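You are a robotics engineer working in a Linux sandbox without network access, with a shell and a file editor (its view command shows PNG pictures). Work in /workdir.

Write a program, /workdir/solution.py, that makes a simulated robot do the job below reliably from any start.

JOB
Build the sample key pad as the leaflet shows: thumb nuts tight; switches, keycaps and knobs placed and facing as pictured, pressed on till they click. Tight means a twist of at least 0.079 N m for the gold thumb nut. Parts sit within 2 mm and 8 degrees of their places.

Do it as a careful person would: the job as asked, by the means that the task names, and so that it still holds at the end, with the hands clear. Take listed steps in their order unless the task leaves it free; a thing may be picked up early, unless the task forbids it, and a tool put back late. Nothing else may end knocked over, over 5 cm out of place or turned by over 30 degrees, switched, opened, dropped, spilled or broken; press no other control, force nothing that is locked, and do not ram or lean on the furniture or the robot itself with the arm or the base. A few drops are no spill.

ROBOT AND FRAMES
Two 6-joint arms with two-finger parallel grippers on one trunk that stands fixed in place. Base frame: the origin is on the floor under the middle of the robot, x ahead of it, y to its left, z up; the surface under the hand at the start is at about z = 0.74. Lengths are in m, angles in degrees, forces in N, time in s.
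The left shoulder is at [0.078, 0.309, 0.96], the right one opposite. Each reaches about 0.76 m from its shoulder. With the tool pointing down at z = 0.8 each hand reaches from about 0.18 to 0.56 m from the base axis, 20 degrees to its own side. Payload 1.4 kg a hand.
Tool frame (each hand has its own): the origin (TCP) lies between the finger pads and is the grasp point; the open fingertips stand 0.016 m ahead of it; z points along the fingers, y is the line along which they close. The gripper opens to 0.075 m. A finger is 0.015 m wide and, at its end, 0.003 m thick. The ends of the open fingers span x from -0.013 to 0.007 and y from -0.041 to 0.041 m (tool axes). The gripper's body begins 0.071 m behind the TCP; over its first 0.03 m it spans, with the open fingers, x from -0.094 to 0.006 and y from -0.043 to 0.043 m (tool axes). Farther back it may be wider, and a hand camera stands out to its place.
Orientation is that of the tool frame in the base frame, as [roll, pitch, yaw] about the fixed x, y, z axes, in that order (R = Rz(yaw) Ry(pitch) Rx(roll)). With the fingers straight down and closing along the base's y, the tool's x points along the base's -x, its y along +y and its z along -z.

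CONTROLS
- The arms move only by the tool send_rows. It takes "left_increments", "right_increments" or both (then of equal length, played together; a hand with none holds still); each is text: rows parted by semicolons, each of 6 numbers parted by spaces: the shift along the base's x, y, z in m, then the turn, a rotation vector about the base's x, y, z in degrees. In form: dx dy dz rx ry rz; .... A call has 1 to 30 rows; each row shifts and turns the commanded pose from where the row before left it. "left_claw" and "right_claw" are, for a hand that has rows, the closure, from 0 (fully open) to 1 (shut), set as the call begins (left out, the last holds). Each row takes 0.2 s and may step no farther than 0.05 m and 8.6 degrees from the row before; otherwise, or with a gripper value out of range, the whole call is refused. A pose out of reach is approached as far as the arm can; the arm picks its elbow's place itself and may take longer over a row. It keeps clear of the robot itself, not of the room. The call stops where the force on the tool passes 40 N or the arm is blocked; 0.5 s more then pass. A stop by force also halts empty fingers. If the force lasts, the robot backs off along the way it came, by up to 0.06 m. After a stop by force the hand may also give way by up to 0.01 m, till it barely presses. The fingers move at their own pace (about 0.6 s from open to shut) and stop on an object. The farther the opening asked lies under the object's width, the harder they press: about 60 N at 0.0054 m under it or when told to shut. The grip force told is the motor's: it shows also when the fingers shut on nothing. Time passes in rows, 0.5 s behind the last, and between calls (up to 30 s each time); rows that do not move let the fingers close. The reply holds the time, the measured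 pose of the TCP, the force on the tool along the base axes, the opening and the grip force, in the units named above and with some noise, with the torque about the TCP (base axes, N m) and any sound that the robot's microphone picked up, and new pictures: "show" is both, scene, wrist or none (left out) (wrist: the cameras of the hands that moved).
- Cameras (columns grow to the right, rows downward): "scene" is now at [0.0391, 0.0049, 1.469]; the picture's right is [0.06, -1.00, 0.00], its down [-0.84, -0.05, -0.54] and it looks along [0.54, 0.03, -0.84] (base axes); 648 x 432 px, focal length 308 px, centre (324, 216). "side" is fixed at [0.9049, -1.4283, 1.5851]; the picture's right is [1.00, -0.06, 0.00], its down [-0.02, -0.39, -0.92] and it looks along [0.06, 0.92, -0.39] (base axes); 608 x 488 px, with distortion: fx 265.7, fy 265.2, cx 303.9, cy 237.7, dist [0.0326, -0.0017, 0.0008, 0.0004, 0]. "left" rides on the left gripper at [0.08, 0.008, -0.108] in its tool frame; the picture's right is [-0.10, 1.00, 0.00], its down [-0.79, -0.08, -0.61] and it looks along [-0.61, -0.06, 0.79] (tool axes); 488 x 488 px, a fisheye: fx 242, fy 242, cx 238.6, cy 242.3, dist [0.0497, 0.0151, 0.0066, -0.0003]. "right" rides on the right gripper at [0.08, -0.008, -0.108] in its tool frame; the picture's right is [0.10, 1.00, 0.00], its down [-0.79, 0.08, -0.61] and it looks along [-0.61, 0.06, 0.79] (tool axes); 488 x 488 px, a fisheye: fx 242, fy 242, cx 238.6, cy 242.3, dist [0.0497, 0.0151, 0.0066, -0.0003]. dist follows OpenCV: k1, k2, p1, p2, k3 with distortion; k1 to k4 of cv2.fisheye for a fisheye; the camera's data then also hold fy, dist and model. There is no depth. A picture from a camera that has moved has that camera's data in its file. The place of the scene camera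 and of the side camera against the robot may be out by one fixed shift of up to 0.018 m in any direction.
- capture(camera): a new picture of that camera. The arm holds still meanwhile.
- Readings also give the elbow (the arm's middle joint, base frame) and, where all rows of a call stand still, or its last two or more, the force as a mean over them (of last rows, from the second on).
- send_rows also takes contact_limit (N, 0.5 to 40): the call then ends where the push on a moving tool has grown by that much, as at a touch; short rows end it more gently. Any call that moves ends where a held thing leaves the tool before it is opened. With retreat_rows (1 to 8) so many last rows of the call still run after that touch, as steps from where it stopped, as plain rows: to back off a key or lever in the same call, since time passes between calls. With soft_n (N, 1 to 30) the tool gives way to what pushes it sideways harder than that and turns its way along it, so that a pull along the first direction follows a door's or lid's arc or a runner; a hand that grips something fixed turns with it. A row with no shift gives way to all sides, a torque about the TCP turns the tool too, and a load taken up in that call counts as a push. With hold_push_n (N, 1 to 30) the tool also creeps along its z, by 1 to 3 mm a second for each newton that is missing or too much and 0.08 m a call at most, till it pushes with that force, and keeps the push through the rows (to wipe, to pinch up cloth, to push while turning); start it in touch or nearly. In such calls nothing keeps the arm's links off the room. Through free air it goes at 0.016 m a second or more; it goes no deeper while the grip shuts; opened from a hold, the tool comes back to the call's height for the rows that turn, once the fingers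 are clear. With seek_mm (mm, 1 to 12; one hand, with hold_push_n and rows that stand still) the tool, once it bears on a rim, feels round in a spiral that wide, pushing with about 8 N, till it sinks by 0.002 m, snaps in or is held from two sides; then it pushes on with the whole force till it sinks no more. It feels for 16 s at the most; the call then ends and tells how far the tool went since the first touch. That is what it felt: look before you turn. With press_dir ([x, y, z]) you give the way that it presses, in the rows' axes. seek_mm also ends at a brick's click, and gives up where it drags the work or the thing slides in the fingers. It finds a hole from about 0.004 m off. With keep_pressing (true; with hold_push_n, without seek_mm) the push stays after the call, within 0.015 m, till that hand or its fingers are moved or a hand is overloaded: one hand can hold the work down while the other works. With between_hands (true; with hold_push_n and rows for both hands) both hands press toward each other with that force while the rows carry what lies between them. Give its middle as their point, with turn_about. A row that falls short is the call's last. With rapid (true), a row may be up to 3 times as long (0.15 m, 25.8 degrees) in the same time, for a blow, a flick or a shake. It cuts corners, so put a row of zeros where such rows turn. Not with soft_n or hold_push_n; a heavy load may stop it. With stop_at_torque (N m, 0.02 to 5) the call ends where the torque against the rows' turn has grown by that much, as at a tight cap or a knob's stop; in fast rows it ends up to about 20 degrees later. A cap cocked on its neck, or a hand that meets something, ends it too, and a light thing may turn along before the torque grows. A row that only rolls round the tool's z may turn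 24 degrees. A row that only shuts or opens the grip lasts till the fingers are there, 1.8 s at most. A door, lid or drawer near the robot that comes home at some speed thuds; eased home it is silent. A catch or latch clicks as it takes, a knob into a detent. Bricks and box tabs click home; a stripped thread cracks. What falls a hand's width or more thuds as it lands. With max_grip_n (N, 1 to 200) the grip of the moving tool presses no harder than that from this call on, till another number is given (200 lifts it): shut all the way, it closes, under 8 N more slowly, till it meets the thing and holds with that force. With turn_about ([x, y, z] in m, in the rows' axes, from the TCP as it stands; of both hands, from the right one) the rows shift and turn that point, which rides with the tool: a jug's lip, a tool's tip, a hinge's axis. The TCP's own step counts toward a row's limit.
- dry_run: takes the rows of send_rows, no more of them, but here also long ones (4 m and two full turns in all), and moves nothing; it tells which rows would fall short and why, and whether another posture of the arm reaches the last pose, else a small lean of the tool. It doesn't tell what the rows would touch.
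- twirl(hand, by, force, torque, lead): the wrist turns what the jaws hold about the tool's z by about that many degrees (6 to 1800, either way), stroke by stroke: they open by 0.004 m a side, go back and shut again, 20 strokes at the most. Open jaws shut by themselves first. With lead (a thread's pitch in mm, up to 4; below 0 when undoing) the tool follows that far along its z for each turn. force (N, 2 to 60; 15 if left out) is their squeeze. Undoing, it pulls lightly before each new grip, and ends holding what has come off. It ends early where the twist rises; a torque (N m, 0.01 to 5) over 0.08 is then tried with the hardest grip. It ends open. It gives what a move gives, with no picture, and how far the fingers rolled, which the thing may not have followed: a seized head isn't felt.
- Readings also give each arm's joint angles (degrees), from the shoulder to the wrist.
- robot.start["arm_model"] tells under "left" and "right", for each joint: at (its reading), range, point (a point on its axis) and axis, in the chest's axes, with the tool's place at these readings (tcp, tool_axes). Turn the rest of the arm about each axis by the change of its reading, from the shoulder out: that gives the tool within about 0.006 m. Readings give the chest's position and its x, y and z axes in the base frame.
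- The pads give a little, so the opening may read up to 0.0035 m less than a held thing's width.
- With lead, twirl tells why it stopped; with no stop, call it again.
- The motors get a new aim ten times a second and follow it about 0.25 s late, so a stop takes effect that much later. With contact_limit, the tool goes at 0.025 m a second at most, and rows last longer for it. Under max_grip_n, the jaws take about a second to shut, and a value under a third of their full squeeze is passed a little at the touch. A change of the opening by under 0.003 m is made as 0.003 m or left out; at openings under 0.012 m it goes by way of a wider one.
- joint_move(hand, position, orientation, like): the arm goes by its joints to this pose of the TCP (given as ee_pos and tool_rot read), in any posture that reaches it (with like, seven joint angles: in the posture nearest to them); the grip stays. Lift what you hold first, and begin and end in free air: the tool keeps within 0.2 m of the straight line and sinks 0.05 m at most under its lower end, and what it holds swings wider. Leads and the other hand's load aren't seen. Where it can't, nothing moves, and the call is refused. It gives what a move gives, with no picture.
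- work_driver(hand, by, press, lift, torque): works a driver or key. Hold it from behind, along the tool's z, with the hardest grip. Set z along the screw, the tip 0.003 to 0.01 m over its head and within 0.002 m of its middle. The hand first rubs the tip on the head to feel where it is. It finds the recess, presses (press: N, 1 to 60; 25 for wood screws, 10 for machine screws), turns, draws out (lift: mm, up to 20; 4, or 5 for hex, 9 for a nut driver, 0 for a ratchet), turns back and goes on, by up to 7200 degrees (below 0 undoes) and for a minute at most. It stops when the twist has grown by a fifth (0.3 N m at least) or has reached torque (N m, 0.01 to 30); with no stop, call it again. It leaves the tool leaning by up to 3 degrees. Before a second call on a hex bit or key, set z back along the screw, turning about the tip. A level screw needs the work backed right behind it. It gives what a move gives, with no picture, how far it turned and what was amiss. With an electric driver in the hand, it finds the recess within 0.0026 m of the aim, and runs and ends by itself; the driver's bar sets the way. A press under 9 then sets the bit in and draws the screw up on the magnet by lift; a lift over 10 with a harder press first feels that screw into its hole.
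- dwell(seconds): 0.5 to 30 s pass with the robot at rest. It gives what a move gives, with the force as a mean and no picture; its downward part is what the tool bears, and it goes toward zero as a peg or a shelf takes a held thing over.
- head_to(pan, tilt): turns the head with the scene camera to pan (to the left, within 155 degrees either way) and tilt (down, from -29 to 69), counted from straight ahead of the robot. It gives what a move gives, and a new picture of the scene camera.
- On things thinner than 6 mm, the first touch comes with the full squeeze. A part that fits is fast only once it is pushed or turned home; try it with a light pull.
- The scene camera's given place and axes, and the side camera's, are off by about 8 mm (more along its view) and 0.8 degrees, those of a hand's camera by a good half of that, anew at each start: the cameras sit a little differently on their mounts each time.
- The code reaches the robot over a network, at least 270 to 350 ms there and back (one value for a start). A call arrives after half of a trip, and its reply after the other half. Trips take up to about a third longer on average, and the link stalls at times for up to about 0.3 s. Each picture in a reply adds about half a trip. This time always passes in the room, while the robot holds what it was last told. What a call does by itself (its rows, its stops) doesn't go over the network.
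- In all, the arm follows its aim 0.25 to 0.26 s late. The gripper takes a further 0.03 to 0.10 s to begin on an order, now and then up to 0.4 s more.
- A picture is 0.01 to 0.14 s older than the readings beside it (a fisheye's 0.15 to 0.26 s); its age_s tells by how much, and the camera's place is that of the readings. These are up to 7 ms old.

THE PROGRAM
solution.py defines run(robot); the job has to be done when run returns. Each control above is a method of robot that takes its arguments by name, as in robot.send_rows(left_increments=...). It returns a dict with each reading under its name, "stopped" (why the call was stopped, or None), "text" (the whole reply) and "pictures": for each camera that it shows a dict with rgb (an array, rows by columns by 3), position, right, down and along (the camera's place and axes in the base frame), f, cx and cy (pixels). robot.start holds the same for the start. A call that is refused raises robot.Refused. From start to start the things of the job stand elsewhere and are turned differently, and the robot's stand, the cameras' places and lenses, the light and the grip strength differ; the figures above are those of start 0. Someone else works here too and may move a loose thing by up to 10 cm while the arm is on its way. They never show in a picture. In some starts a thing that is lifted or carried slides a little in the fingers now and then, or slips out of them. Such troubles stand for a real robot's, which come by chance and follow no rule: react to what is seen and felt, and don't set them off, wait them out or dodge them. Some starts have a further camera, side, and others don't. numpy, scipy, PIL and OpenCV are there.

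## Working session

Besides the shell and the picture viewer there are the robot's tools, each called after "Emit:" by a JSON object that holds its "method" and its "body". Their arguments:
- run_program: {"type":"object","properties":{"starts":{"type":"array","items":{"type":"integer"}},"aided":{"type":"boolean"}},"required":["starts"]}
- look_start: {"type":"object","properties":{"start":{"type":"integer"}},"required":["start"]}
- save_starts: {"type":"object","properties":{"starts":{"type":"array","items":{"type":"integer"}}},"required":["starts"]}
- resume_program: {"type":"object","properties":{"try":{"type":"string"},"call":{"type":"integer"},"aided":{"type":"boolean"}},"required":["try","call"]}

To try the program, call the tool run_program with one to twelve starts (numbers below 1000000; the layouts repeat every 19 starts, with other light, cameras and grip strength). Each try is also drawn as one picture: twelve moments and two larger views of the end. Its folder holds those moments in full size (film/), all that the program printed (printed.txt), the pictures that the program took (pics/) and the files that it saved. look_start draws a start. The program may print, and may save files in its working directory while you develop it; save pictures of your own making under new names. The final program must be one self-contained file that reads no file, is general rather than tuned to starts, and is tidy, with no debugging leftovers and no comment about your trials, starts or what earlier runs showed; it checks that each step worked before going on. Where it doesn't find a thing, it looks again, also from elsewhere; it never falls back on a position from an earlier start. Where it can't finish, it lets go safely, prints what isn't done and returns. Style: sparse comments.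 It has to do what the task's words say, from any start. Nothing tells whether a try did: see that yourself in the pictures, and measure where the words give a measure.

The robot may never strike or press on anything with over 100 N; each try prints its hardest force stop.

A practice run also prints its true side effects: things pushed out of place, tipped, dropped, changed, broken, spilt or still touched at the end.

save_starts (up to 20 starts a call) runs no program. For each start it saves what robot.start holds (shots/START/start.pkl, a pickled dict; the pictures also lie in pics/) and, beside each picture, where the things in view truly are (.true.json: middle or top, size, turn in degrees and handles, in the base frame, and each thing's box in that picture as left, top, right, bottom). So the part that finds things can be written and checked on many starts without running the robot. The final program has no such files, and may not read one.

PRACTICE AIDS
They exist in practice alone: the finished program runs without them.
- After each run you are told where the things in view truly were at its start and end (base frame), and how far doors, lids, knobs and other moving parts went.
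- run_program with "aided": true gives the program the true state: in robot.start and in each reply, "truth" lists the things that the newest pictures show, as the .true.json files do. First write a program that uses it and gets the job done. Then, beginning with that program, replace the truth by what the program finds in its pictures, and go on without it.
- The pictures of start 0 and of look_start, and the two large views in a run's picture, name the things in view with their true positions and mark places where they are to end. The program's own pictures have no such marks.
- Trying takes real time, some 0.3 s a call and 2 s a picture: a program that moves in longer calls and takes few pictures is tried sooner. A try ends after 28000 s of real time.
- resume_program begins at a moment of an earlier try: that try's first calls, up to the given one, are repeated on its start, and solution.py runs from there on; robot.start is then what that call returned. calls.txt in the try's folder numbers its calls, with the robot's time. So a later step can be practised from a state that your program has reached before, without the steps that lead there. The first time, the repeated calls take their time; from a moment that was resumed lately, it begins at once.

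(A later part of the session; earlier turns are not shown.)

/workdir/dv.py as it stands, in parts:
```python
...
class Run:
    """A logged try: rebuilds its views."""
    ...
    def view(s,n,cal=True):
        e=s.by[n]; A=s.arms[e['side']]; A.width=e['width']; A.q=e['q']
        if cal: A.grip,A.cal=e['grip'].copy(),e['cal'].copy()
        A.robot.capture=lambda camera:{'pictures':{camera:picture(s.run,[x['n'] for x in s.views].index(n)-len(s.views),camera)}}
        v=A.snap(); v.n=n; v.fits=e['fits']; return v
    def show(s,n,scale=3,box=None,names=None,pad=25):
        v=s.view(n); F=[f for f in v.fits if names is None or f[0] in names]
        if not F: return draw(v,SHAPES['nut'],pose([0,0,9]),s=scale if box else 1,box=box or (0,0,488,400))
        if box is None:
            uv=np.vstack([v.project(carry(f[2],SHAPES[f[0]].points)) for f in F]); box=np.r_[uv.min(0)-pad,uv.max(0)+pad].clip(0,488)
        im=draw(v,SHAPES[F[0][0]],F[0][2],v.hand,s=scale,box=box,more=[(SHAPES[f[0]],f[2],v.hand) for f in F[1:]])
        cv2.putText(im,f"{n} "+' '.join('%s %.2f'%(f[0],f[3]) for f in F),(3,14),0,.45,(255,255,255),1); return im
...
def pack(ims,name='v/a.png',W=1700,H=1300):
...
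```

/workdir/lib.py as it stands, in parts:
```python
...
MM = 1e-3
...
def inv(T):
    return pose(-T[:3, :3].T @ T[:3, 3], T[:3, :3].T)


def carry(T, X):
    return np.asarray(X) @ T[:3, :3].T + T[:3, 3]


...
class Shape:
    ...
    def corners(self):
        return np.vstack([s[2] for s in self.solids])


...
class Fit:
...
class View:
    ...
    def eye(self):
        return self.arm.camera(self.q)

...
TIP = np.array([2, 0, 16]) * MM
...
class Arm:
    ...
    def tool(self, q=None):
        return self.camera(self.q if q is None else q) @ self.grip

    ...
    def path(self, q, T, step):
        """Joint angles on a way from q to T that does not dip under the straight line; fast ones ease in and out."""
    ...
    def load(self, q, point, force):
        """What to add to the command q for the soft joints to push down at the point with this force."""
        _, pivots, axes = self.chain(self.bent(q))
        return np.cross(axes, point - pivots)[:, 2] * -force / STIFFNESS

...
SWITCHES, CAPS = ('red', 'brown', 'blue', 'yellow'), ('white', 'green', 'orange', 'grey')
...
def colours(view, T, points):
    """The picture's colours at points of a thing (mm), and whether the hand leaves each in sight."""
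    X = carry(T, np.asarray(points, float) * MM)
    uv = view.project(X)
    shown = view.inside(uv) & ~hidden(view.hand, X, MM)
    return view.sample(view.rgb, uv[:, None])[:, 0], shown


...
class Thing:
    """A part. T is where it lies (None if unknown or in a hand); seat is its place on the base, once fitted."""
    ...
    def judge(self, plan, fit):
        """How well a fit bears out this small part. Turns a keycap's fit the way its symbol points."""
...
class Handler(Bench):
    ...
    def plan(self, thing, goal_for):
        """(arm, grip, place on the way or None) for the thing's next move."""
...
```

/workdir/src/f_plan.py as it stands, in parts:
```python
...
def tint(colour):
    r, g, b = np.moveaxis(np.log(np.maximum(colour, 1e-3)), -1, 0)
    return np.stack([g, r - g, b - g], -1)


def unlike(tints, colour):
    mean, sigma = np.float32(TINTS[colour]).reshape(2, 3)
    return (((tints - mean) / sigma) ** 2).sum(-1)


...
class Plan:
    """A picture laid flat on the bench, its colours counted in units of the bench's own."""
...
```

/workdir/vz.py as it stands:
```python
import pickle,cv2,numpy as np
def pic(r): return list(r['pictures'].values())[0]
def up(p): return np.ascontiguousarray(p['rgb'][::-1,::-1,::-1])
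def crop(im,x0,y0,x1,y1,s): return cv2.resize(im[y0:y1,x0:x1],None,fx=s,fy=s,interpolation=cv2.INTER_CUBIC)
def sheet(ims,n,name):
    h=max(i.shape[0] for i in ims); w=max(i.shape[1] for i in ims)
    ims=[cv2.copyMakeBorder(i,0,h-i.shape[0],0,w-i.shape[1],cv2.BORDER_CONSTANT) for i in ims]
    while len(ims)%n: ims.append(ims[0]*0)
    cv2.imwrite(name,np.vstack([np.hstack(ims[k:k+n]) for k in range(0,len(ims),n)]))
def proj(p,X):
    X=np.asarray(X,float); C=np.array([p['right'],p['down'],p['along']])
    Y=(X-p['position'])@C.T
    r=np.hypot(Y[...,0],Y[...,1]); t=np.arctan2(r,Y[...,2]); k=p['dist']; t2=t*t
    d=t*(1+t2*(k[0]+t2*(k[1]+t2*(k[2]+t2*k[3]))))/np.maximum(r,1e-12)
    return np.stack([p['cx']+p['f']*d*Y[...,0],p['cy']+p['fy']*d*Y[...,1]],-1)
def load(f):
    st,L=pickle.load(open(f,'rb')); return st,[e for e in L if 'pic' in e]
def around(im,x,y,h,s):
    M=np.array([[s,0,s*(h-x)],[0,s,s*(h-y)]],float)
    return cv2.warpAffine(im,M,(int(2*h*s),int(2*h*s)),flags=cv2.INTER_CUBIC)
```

```bash
cd /workdir && ls -d runs/* | tail -1; cat $(ls -d runs/* | tail -1)/dev.txt | cut -c1-200
```

```text
runs/036_start0
[262 0s] checkpoint 05
[262 0s] === STEP switch red -58.0
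[262 0s]   SEARCH red switch
[300 681s]   found red switch [ 0.7  -0.26  0.75] tilt 0 []
[300 681s] plan red switch tilt 0 right at [ 691. -262.  759.] swing 5 tilt 42 clash 0 via right at [ 417. -152.  759.] swing -22 tilt 42
[304 687s]   confirm red switch True pics 3 q 0.77 moved [ 0.5 -2.4 -0.2 -0.   0.  90.7]
[304 687s] plan red switch tilt 0 right at [ 692. -264.  758.] swing 6 tilt 42 clash 0 via right at [ 356. -250.  759.] swing -69 tilt 42
[306 691s]   confirm red switch True pics 1 q 0.76 moved [ 0.2 -1.4  0.2  0.2  0.1  0.3]
[316 708s] plan red switch tilt 0 right at [ 691. -260.  758.] swing -10 tilt 42 clash 0 via right at [ 358. -249.  759.] swing -84 tilt 42
[319 710s]   confirm red switch True pics 2 q 0.78 moved [ 1.  -1.7  0.1  0.2 -0.1  0.5]
[323 716s]   grip miss [-0.6 -1.8 -0.3] q 0.72
[326 720s]     held q ['0.71', '0.75'] [ 0.1 -4.4  1.1 -0.7 -0.2  0.6]
[326 720s]   grip True w 14.5 off [-3.2 -0.   2.  -0.5 -1.  -0.3]
[328 726s]     held q ['0.77', '0.78'] [ 0.  -0.9 -0.2 -0.2 -0.1 -0.2]
[333 734s]   confirm red switch True pics 1 q 0.75 moved [ 0.6 -1.3 -0.1 -0.2 -0.  -0.7]
[333 734s]   put red switch [-1.4 -0.9 -0.1 -0.2 -0.  -0.4]
[333 734s] plan red switch tilt 0 right at [ 361. -256.  762.] swing 21 tilt 0 clash 0 direct
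[335 740s]   confirm red switch True pics 1 q 0.57 moved [-0.3  1.5  0.1 -0.1 -0.1 -1.3]
[339 747s]   grip miss [-2.1 -0.9 -0.3] q 0.62
[342 750s]     held q ['0.60', '0.61'] [ 0.7  0.  -0.2  0.   0.2 -0.6]
[342 750s]   grip True w 14.5 off [ 1.5 -0.   0.5 -0.   0.3  0.6]
[344 755s]     held q ['0.57', '0.60'] [-0.3  0.   0.2  0.   0.5  0.7]
[344 755s]     pad ('q 0.68', array([ 1. , -2.6,  1.3,  0.1, -0.5,  1.1]))
[344 755s]   sight {} layer [0.1 0.  0. ] part [ 0.8 -3.6 15.9  0.3 -0.3 -0.6]
[345 759s]   peck aim [ 0. -4.  0.] landed [-0.1 -4.7  0. ] over rim -0.0 Fz 6.5
[346 759s]     held q ['0.54', '0.55'] [-0.1  0.1  0.   0.1  0.3 -0. ]
[346 759s]     pad ('q 0.69', array([-0.1,  0.3, -0.6,  0. , -0. ,  0. ]))
[346 759s]     pad ('q 0.67', array([ 0.3,  0.1,  0.6,  0. , -0.2, -0. ]))
[346 759s]   sight {'touching': True} layer [-0.  -0.   0.1] part [-0.1 -4.3  4.3 -0.   0.  -0.1]
[347 762s]   peck aim [-0. -0.  0.] landed [0.3 1.  0.1] over rim -0.8 Fz 6.6
[348 765s]   peck aim [-0.4 -0.9  0. ] landed [ 0.5 -0.7  0.2] over rim 0.4 Fz 7.1
[349 768s]   peck aim [-1.2 -0.5  0. ] landed [-0.1  0.3  0.2] over rim -2.8 Fz 4.8
[350 770s]   press 8 Fz 11.2 moved [-0.4 -0.6 -0.6]
[351 772s]   press 16 Fz 17.6 moved [-0.7  0.  -1. ]
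[352 774s]   press 22 Fz 23.7 moved [-0.4 -0.2 -0.6]
[353 777s]    >> send_rows heard: snap
[353 777s]   press 27 Fz 28.3 moved [-0.9 -1.1 -2.3]
[357 781s]     pad ('q 0.67', array([ 0.8,  0.3,  0.8, -0. ,  0. , -0.2]))
[357 781s]   checked red switch q 0.66 [-0.3 -0.4 -0.1 -0.4  0.4 -1.6] [([0.299, 0.054, 0.766], -89.0, 0)] [([0.301, -0.005, 0.755], -89.0, 0)]
[357 781s] checkpoint 06
[357 781s] === STEP switch brown -38.95
[357 781s] plan brown switch tilt 0 right at [589. -56. 759.] swing -32 tilt 30 clash 0 via right at [406.   4. 760.] swing -101 tilt 29
[359 787s]   confirm brown switch True pics 1 q 0.66 moved [ 0.2 -2.3  0.1 -0.1 -0.1 -0.3]
[363 794s]   grip miss [-0.4  1.   0.1] q 0.71
[366 797s]     held q ['0.78', '0.78'] [ 0.1 -1.3  0.1  0.3 -0.2 -0.6]
[366 797s]   grip True w 14.5 off [-0.9  0.1  0.3  0.1  0.3  0.6]
[368 803s]     held q ['0.60', '0.60'] [-0.  -0.2 -0.1  0.1  0.1 -0.3]
[373 811s]   confirm brown switch True pics 1 q 0.64 moved [ 0.1 -1.8  0.  -0.1  0.2 -0.2]
[373 811s]   put brown switch [-1.1 -2.   0.  -0.1  0.2 -0.3]
[373 811s] plan brown switch tilt 0 left at [410.  -1. 763.] swing 70 tilt 0 clash 0 direct
[376 822s]   confirm brown switch True pics 1 q 0.63 moved [-0.1  1.7 -0.  -0.  -0.2  0.8]
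[378 826s]   grip miss [ 1.9  0.7 -0.3] q 0.65
[381 829s]     held q ['0.72', '0.73'] [ 0.4  0.  -0.1 -0.3 -0.4  0.1]
[381 829s]   grip True w 14.5 off [-2.2  0.2  0.3  0.3 -0.4 -0.1]
[384 838s]     held q ['0.52', '0.53'] [-0.2  0.1  0.  -0.   0.2 -0.3]
[384 838s]     pad ('q 0.58', array([ 1.8, -1.6,  0.4,  0.1, -0.3,  0.9]))
[384 838s]   sight {} layer [-0.1 -0.1 -0. ] part [-2.6  2.4 16.6  0.   0.6 -1.3]
[385 842s]   peck aim [0. 4. 0.] landed [-0.   4.   0.4] over rim -0.2 Fz 8.0
[386 842s]     held q ['0.42', '0.43'] [-0.1 -0.   0.1  0.   0.2 -0.2]
[386 842s]     pad ('q 0.58', array([-0.6,  1.6,  0.2,  0. , -0.4,  0.4]))
[386 842s]     pad ('q 0.58', array([ 0.1,  0. , -0. ,  0. , -0.1,  0. ]))
[386 842s]   sight {'touching': True} layer [-0.1 -0.   0. ] part [ 0.7  2.6  4.   0.2  0.4 -0.2]
[387 846s]   peck aim [-0. -0.  0.] landed [ 0.6 -0.5  0.1] over rim -3.5 Fz 6.7
[388 848s]   press 8 Fz 10.4 moved [-0.4 -0.  -0.4]
[389 850s]   press 16 Fz 17.8 moved [-0.8  0.2 -0.8]
[390 852s]    >> send_rows heard: snap
[390 852s]   press 22 Fz 22.8 moved [-0.6 -0.1 -1.3]
[394 856s]     pad ('q 0.60', array([-0.5, -1.9,  0.1,  0. ,  0.4, -0.3]))
[394 856s]   checked brown switch q 0.63 [-0.2  0.5  0.2  1.5  0.   1.8] [([0.3, 0.035, 0.766], 1.0, 0)] [([0.301, -0.005, 0.755], -89.0, 0)]
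[394 856s] checkpoint 07
[394 856s] === STEP switch blue -19.9
[394 856s] plan blue switch tilt 0 right at [ 363. -204.  762.] swing -38 tilt 0 clash 0 direct
[397 866s]   confirm blue switch True pics 1 q 0.60 moved [-0.9 -0.   0.4  0.  -0.   0. ]
[399 870s]   grip miss [ 2.1 -0.9  0.2] q 0.67
[402 874s]     held q ['0.74', '0.76'] [ 0.4 -0.  -0.3 -0.2 -0.6  0.1]
[402 874s]   grip True w 14.5 off [-2.3  0.   0.1  0.2 -1.  -0.1]
[404 881s]     held q ['0.67', '0.67'] [-0.2 -0.  -0.   0.   0.3  0.3]
[404 881s]     pad ('q 0.62', array([ 1.9, -2. ,  0.3,  0.1,  0. ,  1. ]))
[404 881s]   sight {} layer [0.6 0.1 0. ] part [ 0.4 -2.7 19.1 -0.1  0.6 -0.6]
[405 885s]   peck aim [ 0. -4.  0.] landed [-0.7 -3.4 -0.1] over rim 0.2 Fz 6.4
[406 885s]     held q ['0.66', '0.65'] [ 0.   0.1 -0.1  0.2  0.3  0.2]
[406 885s]     pad ('q 0.60', array([ 0.6,  0.6,  0. , -0. , -0.4, -0.1]))
[406 885s]     pad ('q 0.60', array([ 0.1,  0. ,  0.2, -0. , -0.1,  0. ]))
[406 885s]   sight {'touching': True} layer [ 0.3 -0.   0. ] part [ 0.  -2.5  4.1  0.1 -0.2  0.2]
[407 888s]   peck aim [-0. -0.  0.] landed [ 0.8  0.9 -0. ] over rim -3.2 Fz 4.6
[408 890s]   press 8 Fz 9.6 moved [-0.3 -0.  -0.4]
[409 893s]   press 16 Fz 18.5 moved [-0.3 -0.7 -0.6]
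[410 895s]    >> send_rows heard: snap
[410 895s]   press 22 Fz 23.9 moved [-1.1  0.7 -1.4]
[414 900s]     pad ('q 0.66', array([-0.4, -1.2,  1.3, -0. , -0.1,  0.2]))
[414 900s]   checked blue switch q 0.68 [ 0.1 -0.3 -0.1 -1.3  0.1 -1.8] [([0.3, 0.016, 0.766], -180.0, 0)] [([0.301, -0.005, 0.755], -89.0, 0)]
[414 900s] checkpoint 08
[414 900s] === STEP switch yellow -0.8499999999999943
[414 900s]   SEARCH yellow switch
[452 959s]   found yellow switch [ 0.69 -0.15  0.75] tilt 0 [([0.682, -0.153, 0.748], 113.0, 0)]
[452 959s] plan yellow switch tilt 0 right at [ 686. -150.  759.] swing 10 tilt 42 clash 0 via right at [ 417. -152.  759.] swing -22 tilt 42
[454 966s]   confirm yellow switch True pics 1 q 0.79 moved [-1.  -3.  -0.5 -0.1  0.  -2.5]
[464 982s] plan yellow switch tilt 0 right at [ 683. -150.  758.] swing -6 tilt 41 clash 0 via right at [ 417. -150.  759.] swing -37 tilt 42
[468 985s]   confirm yellow switch True pics 3 q 0.75 moved [ 4.1  1.   0.4 -0.7 -0.3 90.4]
[468 985s] plan yellow switch tilt 0 right at [ 686. -148.  759.] swing -5 tilt 42 clash 0 via right at [ 422. -145.  759.] swing -98 tilt 42
[472 989s]   confirm yellow switch True pics 3 q 0.73 moved [  0.3   0.   -0.1   0.1  -0.4 -89.4]
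[472 989s] plan yellow switch tilt 0 right at [ 686. -147.  759.] swing -5 tilt 42 clash 0 via right at [ 417. -150.  759.] swing -37 tilt 42
[476 993s]   confirm yellow switch True pics 3 q 0.76 moved [-0.6 -1.8  0.2  0.4  0.5 89.3]
[476 993s] plan yellow switch tilt 0 right at [ 686. -149.  759.] swing -5 tilt 41 clash 0 via right at [ 422. -145.  759.] swing -98 tilt 42
[478 997s]   confirm yellow switch True pics 1 q 0.79 moved [ 0.5  0.4 -0.2  0.   0.1 -0.6]
[488 1013s] plan yellow switch tilt 0 right at [ 686. -153.  759.] swing 24 tilt 41 clash 0 via right at [ 419. -147.  759.] swing -68 tilt 42
[490 1015s]   confirm yellow switch True pics 1 q 0.76 moved [-2.8 -1.4 -0.2  0.1 -0.2  0.1]
[500 1032s] plan yellow switch tilt 0 right at [ 688. -148.  759.] swing -21 tilt 41 clash 0 via right at [ 424. -145.  759.] swing -113 tilt 42
[505 1035s]   confirm yellow switch True pics 4 q 0.25 moved [  5.2  10.8  10.8  67.   87.2 -33.3]
[505 1035s]   STUCK no hand can get at the yellow switch
[505 1035s] === STEP switch yellow -0.8499999999999943
[505 1035s]   STUCK no hand can get at the yellow switch
[505 1035s] === STEP switch yellow -0.8499999999999943
[505 1035s]   STUCK no hand can get at the yellow switch
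[505 1035s] === STEP switch yellow -0.8499999999999943
[505 1035s]   STUCK no hand can get at the yellow switch
[505 1035s] === STEP switch yellow -0.8499999999999943
[505 1035s]   STUCK no hand can get at the yellow switch
[505 1035s] === STEP switch yellow -0.8499999999999943
[505 1035s]   STUCK no hand can get at the yellow switch
[505 1035s] STOPPED no hand can get at the yellow switch
```

```bash
cd /workdir && cat dv.py | head -70; cat src/a_geo.py src/c_view.py
```

```text
from lib import *
from vz import sheet,load,pickle,around,up
np.set_printoptions(precision=2,suppress=True,linewidth=170)
def draw(v,sh,T,bl=(),s=4,pad=12,more=(),box=None):
    i=v.visible(sh,T,list(bl)); uv=v.project(carry(T,sh.points[i]))
    if not len(uv): uv=v.project(carry(T,sh.points))
    lo=np.floor(uv.min(0)-pad); hi=uv.max(0)+pad
    if box is not None: lo,hi=np.array(box[:2],float),np.array(box[2:],float)
    M=np.array([[s,0,-s*lo[0]],[0,s,-s*lo[1]]],float)
    im=cv2.warpAffine((255*(v.rgb[:,:,::-1]*v.gain/255).clip(0,1)**.8).astype(np.uint8),M,tuple(((hi-lo)*s).astype(int)),flags=cv2.INTER_CUBIC)
    for pts,col in [(uv,(0,255,255))]+[(v.project(carry(T2,s2.points[v.visible(s2,T2,list(b2))])),(255,0,255)) for s2,T2,b2 in more]:
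        for u in ((pts-lo)*s).round().astype(int): cv2.rectangle(im,tuple(u),tuple(u+(s>3)),col,-1)
    return np.ascontiguousarray(im[::-1,::-1])
class Fake:
    def __init__(s,st): s.start=st
def mkview(arm,e):
    arm.read(e['r']); arm.robot.capture=lambda camera:{'pictures':{camera:e['pic']}}
    return arm.snap()
import json,os
def picture(run,k,side):
    fs=sorted({int(f.split('_')[0]) for f in os.listdir(f'runs/{run}/pics')}); fs=[f for f in fs if f>0]; n=fs[k]
    p=json.load(open(f'runs/{run}/pics/{n:03d}_{side}.json')); p['rgb']=cv2.imread(f'runs/{run}/pics/{n:03d}_{side}.png')[:,:,::-1].copy(); return p
class Run:
    """A logged try: rebuilds its views."""
    def __init__(s,run):
        s.run=run; s.start,s.log,s.views=pickle.load(open(f'runs/{run}/log.pkl','rb'))
        if 'arm_model' not in s.start or len(s.start['pictures'])<3:
            import glob
            for f in sorted(glob.glob('runs/*_'+run.split('_')[1]+'/log.pkl'))[::-1]:
                st=pickle.load(open(f,'rb'))[0]
                if 'arm_model' in st and len(st['pictures'])>=3: s.start=st; break
        s.arms={k:Arm(Fake(s.start),k) for k in ('left','right')}; s.by={e['n']:e for e in s.views}
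    def view(s,n,cal=True):
        e=s.by[n]; A=s.arms[e['side']]; A.width=e['width']; A.q=e['q']
        if cal: A.grip,A.cal=e['grip'].copy(),e['cal'].copy()
        A.robot.capture=lambda camera:{'pictures':{camera:picture(s.run,[x['n'] for x in s.views].index(n)-len(s.views),camera)}}
        v=A.snap(); v.n=n; v.fits=e['fits']; return v
    def show(s,n,scale=3,box=None,names=None,pad=25):
        v=s.view(n); F=[f for f in v.fits if names is None or f[0] in names]
        if not F: return draw(v,SHAPES['nut'],pose([0,0,9]),s=scale if box else 1,box=box or (0,0,488,400))
        if box is None:
            uv=np.vstack([v.project(carry(f[2],SHAPES[f[0]].points)) for f in F]); box=np.r_[uv.min(0)-pad,uv.max(0)+pad].clip(0,488)
        im=draw(v,SHAPES[F[0][0]],F[0][2],v.hand,s=scale,box=box,more=[(SHAPES[f[0]],f[2],v.hand) for f in F[1:]])
        cv2.putText(im,f"{n} "+' '.join('%s %.2f'%(f[0],f[3]) for f in F),(3,14),0,.45,(255,255,255),1); return im
if 'pad' not in SHAPES: SHAPES['pad']=Shape().add(SHAPES['base']).add(SHAPES['board'], pose([0, 0, RAILS * MM])).add(SHAPES['plate'], pose([0, 0, (RAILS + BOARD_THICK) * MM]))
def pack(ims,name='v/a.png',W=1700,H=1300):
    out=np.zeros((H,W,3),np.uint8); x=y=h=0; w=0
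    for im in ims:
        im=im[:H,:W]
        if x+im.shape[1]>W: x=0;y+=h;h=0
        if y+im.shape[0]>H: break
        out[y:y+im.shape[0],x:x+im.shape[1]]=im; x+=im.shape[1]; h=max(h,im.shape[0]); w=max(w,x)
    cv2.imwrite(name,out[:y+h,:w])
from collections import namedtuple
from itertools import islice, product

import cv2
import numpy as np
from scipy.spatial.transform import Rotation

MM = 1e-3
UP = np.array([0., 0., 1.])
TABLE = 0.74


def turn(w):
    t = np.sqrt(np.dot(w, w))
    if t < 1e-12:
        return np.eye(3)
    K = np.array([[0, -w[2], w[1]], [w[2], 0, -w[0]], [-w[1], w[0], 0]]) / t
    return np.eye(3) + np.sin(t) * K + (1 - np.cos(t)) * K @ K


def rotvec(R):
    return Rotation.from_matrix(R).as_rotvec()


def rx(deg):
    return turn([np.radians(deg), 0, 0])


def ry(deg):
    return turn([0, np.radians(deg), 0])


def rz(deg):
    return turn([0, 0, np.radians(deg)])


def pose(p=(0, 0, 0), R=np.eye(3)):
    T = np.eye(4)
    T[:3, :3], T[:3, 3] = R, p
    return T


def inv(T):
    return pose(-T[:3, :3].T @ T[:3, 3], T[:3, :3].T)


def carry(T, X):
    return np.asarray(X) @ T[:3, :3].T + T[:3, 3]


def nudge(T, d):
    """T moved by d = (shift, rotation vector) in its own axes."""
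    return T @ pose(d[:3], turn(d[3:]))


def offset(A, B):
    """The d for which nudge(A, d) is B."""
    D = inv(A) @ B
    return np.r_[D[:3, 3], rotvec(D[:3, :3])]


def unit(v):
    v = np.asarray(v, float)
    return v / np.maximum(np.linalg.norm(v, axis=-1, keepdims=True), 1e-12)


def yaw_of(T):
    return np.degrees(np.arctan2(T[1, 0], T[0, 0]))


def tilt_of(T):
    return np.degrees(np.arccos(np.clip(T[2, 2], -1, 1)))


def wrap(degrees):
    return (degrees + 180) % 360 - 180


def lifted(T, dz):
    return pose(dz * UP) @ T


def close(A, B, mm, degrees):
    d = offset(A, B)
    return np.linalg.norm(d[:3]) < mm * MM and np.linalg.norm(d[3:]) < np.radians(degrees)


def apart(a, b):
    """The distance of two points as seen from above."""
    return np.hypot(a[0] - b[0], a[1] - b[1])


# ---------------------------------------------------------------- pictures

GAMMA = 1.5


def spread(shift, tilt, yaw=None, height=None):
    """Standard deviations of a pose: mm, and degrees."""
    return np.r_[np.array([shift, shift, shift if height is None else height]) * MM,
                 np.radians([tilt, tilt, tilt if yaw is None else yaw])]


class Fit:
    def __init__(self, T, info=np.zeros((6, 6)), quality=0., count=0):
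        self.T, self.info, self.quality, self.count = T, info, quality, count


class View:
    """A picture of a hand camera. Poses here are in the camera's frame."""

    def __init__(self, picture):
        self.rgb = picture['rgb'].astype(np.float32)
        self.f = np.array([picture['f'], picture.get('fy', picture['f'])])
        self.centre = np.array([picture['cx'], picture['cy']])
        self.dist = np.asarray(picture.get('dist', np.zeros(4)))
        axes = np.array([picture[k] for k in ('right', 'down', 'along')]).T
        self.told = pose(picture['position'], Rotation.from_matrix(axes).as_matrix())
        self.size = np.array(self.rgb.shape[1::-1])
        self.gain = 130 / max(np.median(self.rgb[20:200, 120:370, 1]), 30)
        self.soft = cv2.GaussianBlur((self.rgb * self.gain / 130) ** GAMMA, (0, 0), .6)
        self.slopes = {}

    @property
    def eye(self):
        return self.arm.camera(self.q)

    def stretch(self, t):
        k, t2 = self.dist, t * t
        return t * (1 + t2 * (k[0] + t2 * (k[1] + t2 * (k[2] + t2 * k[3]))))

    def project(self, X):
        r = np.maximum(np.hypot(X[..., 0], X[..., 1]), 1e-12)
        return self.centre + self.f * X[..., :2] * (self.stretch(np.arctan2(r, X[..., 2])) / r)[..., None]

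    def rays(self, uv):
        p = (np.asarray(uv, float) - self.centre) / self.f
        angles = np.linspace(0, 1.4, 500)
        t = np.interp(np.linalg.norm(p, axis=-1), self.stretch(angles), angles)[..., None]
        return np.concatenate([unit(p) * np.sin(t), np.cos(t)], -1)

    def inside(self, uv, margin=4):
        return ((uv > margin) & (uv < self.size - 1 - margin)).all(-1) & \
            (np.linalg.norm((uv - self.centre) / self.f, axis=-1) < 1.12)

    def sample(self, image, uv, how=cv2.INTER_LINEAR):
        uv = uv.astype(np.float32)
        return cv2.remap(image, uv[..., 0], uv[..., 1], how, borderMode=cv2.BORDER_REPLICATE)

    def visible(self, shape, T, blockers):
        eye = unit(inv(T)[:3, 3] - shape.points)
        a, b = (eye * shape.face1).sum(1), (eye * shape.face2).sum(1)
        i = np.flatnonzero(np.where(shape.smooth, a * b < 0, np.maximum(a, b) > .08))
        i = i[self.inside(self.project(carry(T, shape.points[i])))]
        i = i[~hidden(blockers, carry(T, shape.points[i]), .7 * MM)]
        return i[~hidden(moved(shape.solids, T), carry(T, shape.points[i]), -.1 * MM)]

    def outline(self, shape, T, i):
        """Pixels, edge normals and the pixels' derivatives by the pose."""
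        P = shape.points[i]
        moves = [shape.along[i]] + [np.broadcast_to(e, P.shape) for e in np.eye(3)] + \
            [np.cross(e, P) for e in np.eye(3)]
        uv = self.project(carry(T, P))
        d = (self.project(carry(T, P + 1e-5 * np.array(moves))) - uv) / 1e-5
        return uv, unit(d[0])[:, ::-1] * [-1, 1], d[1:].transpose(1, 2, 0)

    def nearest_edges(self, uv, normal, reach):
        steps = np.arange(-reach - 1, reach + 1.01, .5)
        line = uv[:, None] + steps[:, None] * normal[:, None]
        side = (normal[:, ::-1] * [-1, 1])[:, None]
        profile = sum(self.sample(self.soft, line + k * side, cv2.INTER_CUBIC) for k in (-1, 0, 1)) / 3
        slope = np.linalg.norm(profile[:, 2:] - profile[:, :-2], axis=2)
        strength = slope[:, 1:-1] * 130 / GAMMA / (profile[:, 2:-2].max(2).clip(0) + .1) ** (1 - 1 / GAMMA)
        peak = (slope[:, 1:-1] >= slope[:, :-2]) & (slope[:, 1:-1] > slope[:, 2:])
        score = peak * np.minimum(strength, 25) * np.exp(-.5 * (steps[2:-2] / (.6 * reach)) ** 2)
        row, j = np.arange(len(uv)), score.argmax(1)
        a, b, c = (slope[row, j + k] for k in range(3))
        weight = peak[row, j] * np.clip((strength[row, j] - 3) / 10, 0, 1)
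        return steps[j + 2] + (.25 * (a - c) / np.minimum(a - 2 * b + c, -1e-9)).clip(-.3, .3), weight

    def refine(self, shape, T, prior, sigma, blockers, reaches=(3, 2, 1.5, 1.5)):
        stiff = np.diag(1 / sigma ** 2)
        for k, reach in enumerate(reaches):
            if k % 2 == 0:
                i = self.visible(shape, T, blockers)
            if len(i) < 12:
                return Fit(T)
            uv, normal, J = self.outline(shape, T, i)
            J = np.einsum('na,nak->nk', normal, J)
            gap, sure = self.nearest_edges(uv, normal, reach)
            d, off = np.zeros(6), offset(prior, T)
            for _ in range(4):
                w = sure / (1 + ((gap - J @ d) / (.3 * reach)) ** 2) ** 2 / .4 ** 2
                info = (J.T * w) @ J
                d = np.linalg.solve(info + stiff, (J.T * w) @ gap - stiff @ off)
            T = nudge(T, d)
        hits = sure * np.exp(-.5 * ((gap - J @ d) / .5) ** 2)
        return Fit(T, info, float(hits.mean()), len(i))

    def slope_image(self, blur):
        if blur not in self.slopes:
            g = cv2.GaussianBlur(self.rgb * self.gain, (0, 0), blur) * blur / 8
            self.slopes[blur] = cv2.Sobel(g, cv2.CV_32F, 1, 0), cv2.Sobel(g, cv2.CV_32F, 0, 1)
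        return self.slopes[blur]

    def guesses(self, shape, T, sigma, blockers, keep):
        """The poses about T whose edges best fall on the picture's."""
        i = self.visible(shape, T, blockers)
        if len(i) < 12:
            return []
        rng = np.random.default_rng(0)
        uv, normal, J = self.outline(shape, T, rng.permutation(i)[:120])
        normal = normal.astype(np.float32)
        J = (J * sigma).astype(np.float32)
        swing = np.sqrt((J ** 2).sum(1).mean(0))
        best = np.zeros((1, 6))
        for blur, jitter in ((2., np.ones(6) * 1.2), (2., 2.5 / swing), (1., 1.2 / swing), (1., .7 / swing)):
            jitter = np.minimum(jitter, 1.2 if len(best) == 1 else .6)
            count = 1200 if len(best) == 1 else 20
            d = np.vstack([best, np.repeat(best, count, 0) + rng.normal(size=(len(best) * count, 6)) * jitter])
            at = uv + (J.reshape(-1, 6) @ d.T.astype(np.float32)).T.reshape(len(d), -1, 2)
            gx, gy = (self.sample(g, at, cv2.INTER_NEAREST) for g in self.slope_image(blur))
            across = gx * normal[:, :1] + gy * normal[:, 1:]
            score = np.sqrt(np.einsum('abc,abc->ab', across, across)).clip(0, 12).mean(1)
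            best = d[np.argsort(-score + .03 * (d ** 2).sum(1))[:30]]
        apart = []
        for d in best:
            if all(np.linalg.norm((d - e) * swing) > 1.5 for e in apart):
                apart.append(d)
        return [nudge(T, d * sigma) for d in apart[:keep]]

    def locate(self, shape, T, sigma, blockers, keep=3):
        """The best fit of the shape near T, which is known to within sigma."""
        starts = [T] + self.guesses(shape, T, sigma, blockers, keep)
        fits = [self.refine(shape, S, T, sigma, blockers) for S in starts]
        return max(fits, key=lambda f: f.quality - .004 * ((offset(T, f.T) / sigma) ** 2).sum())
```

```bash
cd /workdir && export OMP_NUM_THREADS=1 OPENBLAS_NUM_THREADS=1 && cat > /tmp/a.py <<'E'
import sys; sys.path.insert(0,'/workdir')
from dv import *
R=Run('036_start0')
S={s[0]:s for s in pickle.load(open('runs/036_start0/sent.pkl','rb'))}
for n in list(range(453,465))+list(range(477,488)):
    if n in S:
        s=S[n]; print(n,'cmd-q',np.degrees(s[2]-s[3]),'q',np.degrees(s[3]),'F',s[4][:3])
    if n in R.by:
        v=R.view(n); f=v.fits[-1]; A=v.arm
        T=v.eye@f[2]
        print(n,'   tip',carry(A.tool(),TIP)*1000,'part',T[:3,3]*1000,'q %.2f'%f[3], 'in tool',(inv(A.grip)@f[2])[:3,3]*1000)
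pack([R.show(n,4,box=(170,190,330,340)) for n in (454,456,458,460,462,478,480,482)])
E
python3 /tmp/a.py
```

```text
453 cmd-q [-0.29  0.3   0.9  -1.51 -0.04 -0.52] q [ 11.63  71.31  43.61  26.1   82.05 -12.29] F [-1.1 -0.7 -0.1]
454    tip [ 693.66 -146.74  773.16] part [ 695.03 -149.44  738.12] q 0.79 in tool [25.12 -2.99 42.34]
455 cmd-q [-0.06  0.43  0.75 -1.17  0.27  0.19] q [ 11.67  73.4   46.19  21.56  83.52 -10.51] F [-1.4 -0.3 -0.4]
456    tip [ 691.9  -150.    743.59] part [ 693.24 -149.64  738.96] q 0.76 in tool [ 4.01 -0.16 20.39]
457 cmd-q [-0.18  0.86 -0.02 -1.08 -0.64 -0.23] q [ 11.66  73.21  45.49  22.29  83.34 -11.28] F [-1.9  0.1  0.3]
458    tip [ 693.38 -149.77  748.61] part [ 692.36 -149.99  739.32] q 0.62 in tool [ 8.92  0.24 22.29]
459 cmd-q [-0.06  0.49 -0.07 -0.36  0.03  0.27] q [ 11.79  73.7   45.59  21.49  84.13 -10.17] F [-2.  -1.4  0.9]
460    tip [ 694.07 -149.78  744.26] part [ 691.7  -148.79  738.9 ] q 0.74 in tool [ 6.95  1.8  18.78]
461 cmd-q [-0.05  0.61  0.04 -0.67 -0.53 -0.23] q [ 11.8   73.02  46.93  21.62  83.71 -10.7 ] F [-2.  -0.8  0.4]
462    tip [ 689.26 -149.85  742.77] part [ 692.13 -148.15  738.95] q 0.74 in tool [ 2.    0.54 21.05]
463 cmd-q [-0.01  0.2  -0.42  0.29 -0.05 -0.06] q [ 11.8   72.82  47.36  21.34  83.76 -10.65] F [ 1.   0.1 -0.7]
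464 cmd-q [-0.12 -1.83  0.82 -0.52 -0.43  0.07] q [ 11.88  71.44  45.21  25.04  83.68 -10.59] F [ 0.  -0.2 -0.4]
477 cmd-q [ 0.02  0.63  0.03 -0.18  0.14  0.26] q [13.95 71.42 43.62 25.53 94.52  1.37] F [-0.8  1.   0.8]
478    tip [ 695.99 -148.31  773.55] part [ 694.49 -147.67  738.99] q 0.79 in tool [26.09  1.   40.82]
479 cmd-q [ 0.14  0.52  0.19 -0.61  0.4   0.14] q [14.06 74.01 45.23 22.12 94.81  2.  ] F [-3.4 -0.3  2. ]
480    tip [ 692.16 -148.4   742.48] part [ 692.47 -146.87  739.78] q 0.73 in tool [ 3.4   1.48 18.36]
481 cmd-q [ 0.17  0.73 -0.28 -0.47  0.16 -0.34] q [14.18 73.85 44.55 22.36 94.79  1.56] F [-2.8 -0.3  0.8]
482    tip [ 694.82 -146.62  748.12] part [ 691.56 -147.3   739.82] q 0.73 in tool [10.01 -0.19 19.99]
483 cmd-q [ 0.03  0.86 -0.07 -0.68  0.04 -0.09] q [14.18 73.2  45.79 21.59 94.72  1.39] F [-1.8  0.   0.7]
484    tip [ 693.98 -146.72  748.9 ] part [ 692.25 -147.19  739.94] q 0.75 in tool [ 9.3  -0.16 21.49]
485 cmd-q [-0.12  0.92 -0.3  -0.31 -0.25 -0.14] q [14.1  73.41 46.32 21.11 94.05  0.61] F [1.3 0.1 0.8]
486    tip [ 692.3  -146.63  744.1 ] part [ 692.8  -148.1   739.77] q 0.72 in tool [ 4.67 -1.48 19.43]
487 cmd-q [-0.05  0.01  0.01  0.   -0.03 -0.02] q [14.15 73.4  46.31 21.11 94.08  0.62] F [-0.4  0.5 -0.7]
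```

```bash
cd /workdir && export OMP_NUM_THREADS=1 OPENBLAS_NUM_THREADS=1 && cat src/f_plan.py && grep -n "confirm" runs/035_start0/dev.txt | cut -c1-150 && cat > /tmp/a.py <<'E'
import sys; sys.path.insert(0,'/workdir')
from dv import *
def why(R,n,th):
    v=R.view(n); f=v.fits[0]; fit=Fit(f[2],quality=f[3],count=f[4]); plan=Plan(v)
    inner = (th.corners[::1 + len(th.corners) // 30] - th.middle) / MM
    c, shown = colours(v, fit.T, th.middle / MM + np.vstack([inner * s for s in (.4, .6, .75)]))
    t = tint((np.median(c[shown], 0) + 4) / plan.bench)
    print(n,th.name,'q %.2f'%f[3],'shown %.2f'%shown.mean(),'tint',t,'bench',plan.bench,'col',np.median(c[shown], 0),[ '%s %.1f'%(k,unlike(t,k)) for k in (SWITCHES if th.kind=='switch' else [th.colour])],'judge %.2f'%th.judge(plan,fit))
R=Run('036_start0')
for n in (302,303,304,306,318,319): why(R,n,Thing('switch','red'))
for n in (454,466,467,468,470,502,503): why(R,n,Thing('switch','yellow'))
pack([R.show(n,3,box=(150,130,350,330)) for n in (302,306,466,502)])
E
python3 /tmp/a.py
```

```text
# ---------------------------------------------------------------- the bench from above

CELL = 2 * MM
BENCH = np.array([[.16, -.56], [.78, .58]])
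GRID = np.stack(np.meshgrid(*(np.arange(a, b, CELL) for a, b in BENCH.T), indexing='ij'), -1)
LEAFLET = .65  # beyond this, what is white may be the upright leaflet
LENGTHS = dict(base=(190, 50, 9), board=(186, 44, 2), plate=(188, 46, 4))
# Against the bench: log brightness, log red over green, log blue over green; then their spreads.
TINTS = dict(red=(-.85, .85, .03, .4, .25, .06), brown=(-.7, .43, -.15, .35, .1, .1),
             blue=(-.55, -.26, .51, .35, .15, .12), yellow=(-.08, .3, -.91, .3, .07, .25),
             white=(.06, .13, .035, .25, .035, .035), green=(-.21, -.58, -.37, .3, .12, .1),
             orange=(-.45, .66, -.56, .35, .1, .15), grey=(-.23, .1, .11, .3, .035, .04),
             gold=(-.24, .28, -.5, .4, .05, .09), silver=(0, .1, .1, .3, .035, .035))


def disc(radius):
    n = 2 * int(round(radius / CELL)) + 1
    return cv2.getStructuringElement(cv2.MORPH_ELLIPSE, (n, n))


def cells(points):
    """The grid indices under points."""
    i = ((points[..., :2] - BENCH[0]) / CELL).round().astype(int).clip(0, np.array(GRID.shape[:2]) - 1)
    return i[..., 0], i[..., 1]


def grid_hull(points):
    return cv2.convexHull(np.c_[cells(points)[::-1]].astype(np.int32))


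def footprint(points, margin):
    mask = cv2.fillConvexPoly(np.zeros(GRID.shape[:2], np.uint8), grid_hull(points), 1)
    return cv2.dilate(mask, disc(margin)) > 0


def tint(colour):
    r, g, b = np.moveaxis(np.log(np.maximum(colour, 1e-3)), -1, 0)
    return np.stack([g, r - g, b - g], -1)


def unlike(tints, colour):
    mean, sigma = np.float32(TINTS[colour]).reshape(2, 3)
    return (((tints - mean) / sigma) ** 2).sum(-1)


def is_bare(tints):
    return (np.abs(tints[..., 0]) < .6) & (np.hypot(tints[..., 1], tints[..., 2]) < .06)


def covered(view, solids, margin=4):
    """The pixels that these solids cover."""
    mask = np.zeros(view.rgb.shape[:2], np.uint8)
    for _, _, V in solids:
        V = V[::1 + len(V) // 20]
        a, b = np.triu_indices(len(V), 1)
        P = (V[a] + np.linspace(0, 1, 9)[:, None, None] * (V[b] - V[a])).reshape(-1, 3)
        P = P[unit(P)[:, 2] > .3]
        if len(P):
            cv2.fillConvexPoly(mask, cv2.convexHull(view.project(P).round().astype(np.int32)), 1)
    return cv2.dilate(mask, np.ones((2 * margin + 1,) * 2, np.uint8))


class Plan:
    """A picture laid flat on the bench, its colours counted in units of the bench's own."""

    def __init__(self, view, height=5 * MM, masked=()):
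        self.view, self.eye, self.level = view, view.eye, TABLE + height
        self.mask = covered(view, view.hand) | covered(view, masked, 2)
        uv, self.seen = self.pixels(self.level)
        self.smooth = cv2.GaussianBlur(view.rgb, (0, 0), .8) + 4
        rgb = view.sample(self.smooth, uv)
        self.bench = np.median(rgb[self.seen], 0) if self.seen.any() else np.float32([130] * 3)
        self.colour = rgb / self.bench
        self.tints = tint(self.colour)

    def pixels(self, level):
        X = carry(inv(self.eye), np.dstack([GRID, np.full(GRID.shape[:2], level)])).astype(np.float32)
        uv = self.view.project(X)
        steep = np.linalg.norm(X, axis=2) < 2.1 * (self.eye[2, 3] - level)
        return uv, steep & self.view.inside(uv) & (self.view.sample(self.mask, uv, cv2.INTER_NEAREST) == 0)

    def patches(self, *kinds):
        """The cells of each patch that has the colours of these long parts."""
        r, g, b = self.colour.transpose(2, 0, 1)
        masks = dict(base=(r > 1.6 * g) & (r > 2.2 * b) & (r > .6), board=(b > 1.2 * g) & (b > 1.22 * r),
                     plate=(g < .62) & (r < 1.5 * b) & (b < 1.5 * r) & (b > .9 * g))
        mask = np.any([masks[kind] for kind in kinds], 0) & self.seen
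        mask = cv2.morphologyEx(mask.astype(np.uint8), cv2.MORPH_CLOSE, disc(8 * MM))
        mask = cv2.morphologyEx(mask, cv2.MORPH_OPEN, disc(12 * MM))
        count, labels = cv2.connectedComponents(mask | cv2.dilate(mask, disc(16 * MM)) & ~self.seen)
        return [GRID[(labels == k) & (mask > 0)].astype(np.float32) for k in range(1, count)]

    def long_parts(self, *kinds):
        """Rough poses in the camera's frame of the patches that also have the size of the first."""
        length, width, top = np.array(LENGTHS[kinds[0]]) * MM
        for patch in self.patches(*kinds):
            centre, size, angle = cv2.minAreaRect(patch)
            scale = length / (max(size) + CELL)
            if .8 < scale < 1.2 and .7 < min(size) * scale / width < 1.4:
                middle = self.eye[:3, 3] + scale * (np.r_[centre, self.level] - self.eye[:3, 3])
                for half in (0, 180):
                    yield inv(self.eye) @ pose(middle - top * UP, rz(angle + half + 90 * (size[1] > size[0])))

    def blobs(self, colour, anywhere):
        """The strength and the place of each small spot of this colour; unless anywhere, only near bare bench."""
        mask = ((unlike(self.tints, colour) < 8) & self.seen).astype(np.float32)
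        score = cv2.GaussianBlur(mask, (0, 0), 2.5) - cv2.GaussianBlur(mask, (0, 0), 8)
        peaks = (score > .3) & (score == cv2.dilate(score, np.ones((13, 13), np.uint8)))
        if not anywhere:
            peaks &= cv2.blur((is_bare(self.tints) & self.seen).astype(np.float32), (35, 35)) > .1
        return [(s, np.r_[p, TABLE]) for s, p in zip(score[peaks], GRID[peaks])]

    def carve(self, tops, parts):
        """Lower the map of heights wherever the picture shows, through the air, the bench or what is low on it."""
        t = tint(self.smooth / self.bench)
        bare, low = (cv2.erode(cv2.medianBlur(mask.astype(np.uint8), 5), np.ones((3, 3), np.uint8)) for mask in (
            is_bare(t), is_bare(t) | (unlike(t, 'white') < 16) | covered(self.view, parts, 2)))
        for height in (0, .006, .012, .018, .032, .055):
            uv, seen = self.pixels(TABLE + height)
            free = self.view.sample(bare, uv, cv2.INTER_NEAREST) > 0
            if height > .015:
                ahead = (GRID[..., 0] - self.eye[0, 3]) * height / (self.eye[2, 3] - TABLE - height)
                free |= (self.view.sample(low, uv, cv2.INTER_NEAREST) > 0) & (GRID[..., 0] + ahead < LEAFLET)
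            tops[free & seen] = np.minimum(tops[free & seen], height)
4:[146 304s]   confirm gold nut True pics 2 q 0.79 moved [-0.4  0.1  0.2  0.   0.  -5.1]
39:[194 446s]   confirm gold nut True pics 1 q 0.80 moved [-1.1 -1.9 -0.1 -0.1  0.2 -1.2]
44:[209 466s]   confirm gold nut False pics 4 q 0.91 moved [ 2.1  0.7  0.1 -0.2  0.9  4.7]
49:[214 477s]   confirm gold nut True pics 1 q 0.83 moved [-0.7 -0.1 -0.   0.1  0.   0.9]
302 red switch q 0.75 shown 1.00 tint [-0.43  0.39  0.04] bench [158.48 174.59 146.87] col [147.59 109.14  95.24] ['red 4.5', 'brown 4.4', 'blue 34.1', 'yellow 17.5'] judge 0.36
303 red switch q 0.76 shown 1.00 tint [-0.46  0.41  0.04] bench [165.52 182.2  153.23] col [152.88 110.83  96.14] ['red 4.1', 'brown 4.0', 'blue 35.5', 'yellow 18.3'] judge 0.38
304 red switch q 0.77 shown 1.00 tint [-0.46  0.39  0.07] bench [151.21 165.93 139.59] col [137.15 100.55  90.39] ['red 4.7', 'brown 5.5', 'blue 32.4', 'yellow 18.8'] judge 0.68
306 red switch q 0.76 shown 1.00 tint [-0.53  0.46  0.03] bench [153.72 169.31 142.48] col [139.75  95.96  82.82] ['red 3.1', 'brown 3.6', 'blue 38.9', 'yellow 21.6'] judge 0.70
318 red switch q 0.77 shown 1.00 tint [-0.38  0.38  0.04] bench [165.13 181.09 153.08] col [161.09 120.07 104.8 ] ['red 5.0', 'brown 4.6', 'blue 33.9', 'yellow 16.6'] judge 0.37
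319 red switch q 0.78 shown 1.00 tint [-0.4   0.37  0.05] bench [158.76 174.03 147.03] col [149.7  112.93  99.84] ['red 5.1', 'brown 5.2', 'blue 32.3', 'yellow 16.7'] judge 0.68
454 yellow switch q 0.79 shown 1.00 tint [-0.33  0.33 -0.72] bench [155.14 172.08 143.92] col [151.61 119.99  46.43] ['red 162.7', 'brown 34.7', 'blue 121.1', 'yellow 1.4'] judge 0.76
466 yellow switch q 0.74 shown 1.00 tint [-0.48  0.3  -0.35] bench [159.11 175.24 147.52] col [128.73 103.91  59.85] ['red 46.3', 'brown 6.1', 'blue 65.8', 'yellow 6.8'] judge 0.30
467 yellow switch q 0.76 shown 1.00 tint [-0.48  0.31 -0.35] bench [165.19 182.64 153.92] col [134.81 108.84  62.75] ['red 46.5', 'brown 6.0', 'blue 66.2', 'yellow 6.8'] judge 0.32
468 yellow switch q 0.75 shown 1.00 tint [-0.5   0.32 -0.47] bench [164.01 180.61 152.28] col [133.51 105.48  53.77] ['red 74.2', 'brown 11.6', 'blue 81.7', 'yellow 5.2'] judge 0.65
470 yellow switch q 0.74 shown 1.00 tint [-0.39  0.32 -0.22] bench [162.9  180.33 151.14] col [147.18 117.8   77.65] ['red 23.7', 'brown 2.6', 'blue 52.4', 'yellow 8.7'] judge 0.26
502 yellow switch q 0.75 shown 1.00 tint [-0.32  0.28 -0.12] bench [147.27 162.62 134.64] col [138.2  114.31  82.79] ['red 13.2', 'brown 3.4', 'blue 41.2', 'yellow 10.6'] judge 0.24
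503 yellow switch q 0.75 shown 1.00 tint [-0.32  0.28 -0.16] bench [140.81 155.4  128.92] col [131.96 109.25  75.86] ['red 17.2', 'brown 3.4', 'blue 44.9', 'yellow 9.6'] judge 0.26
```

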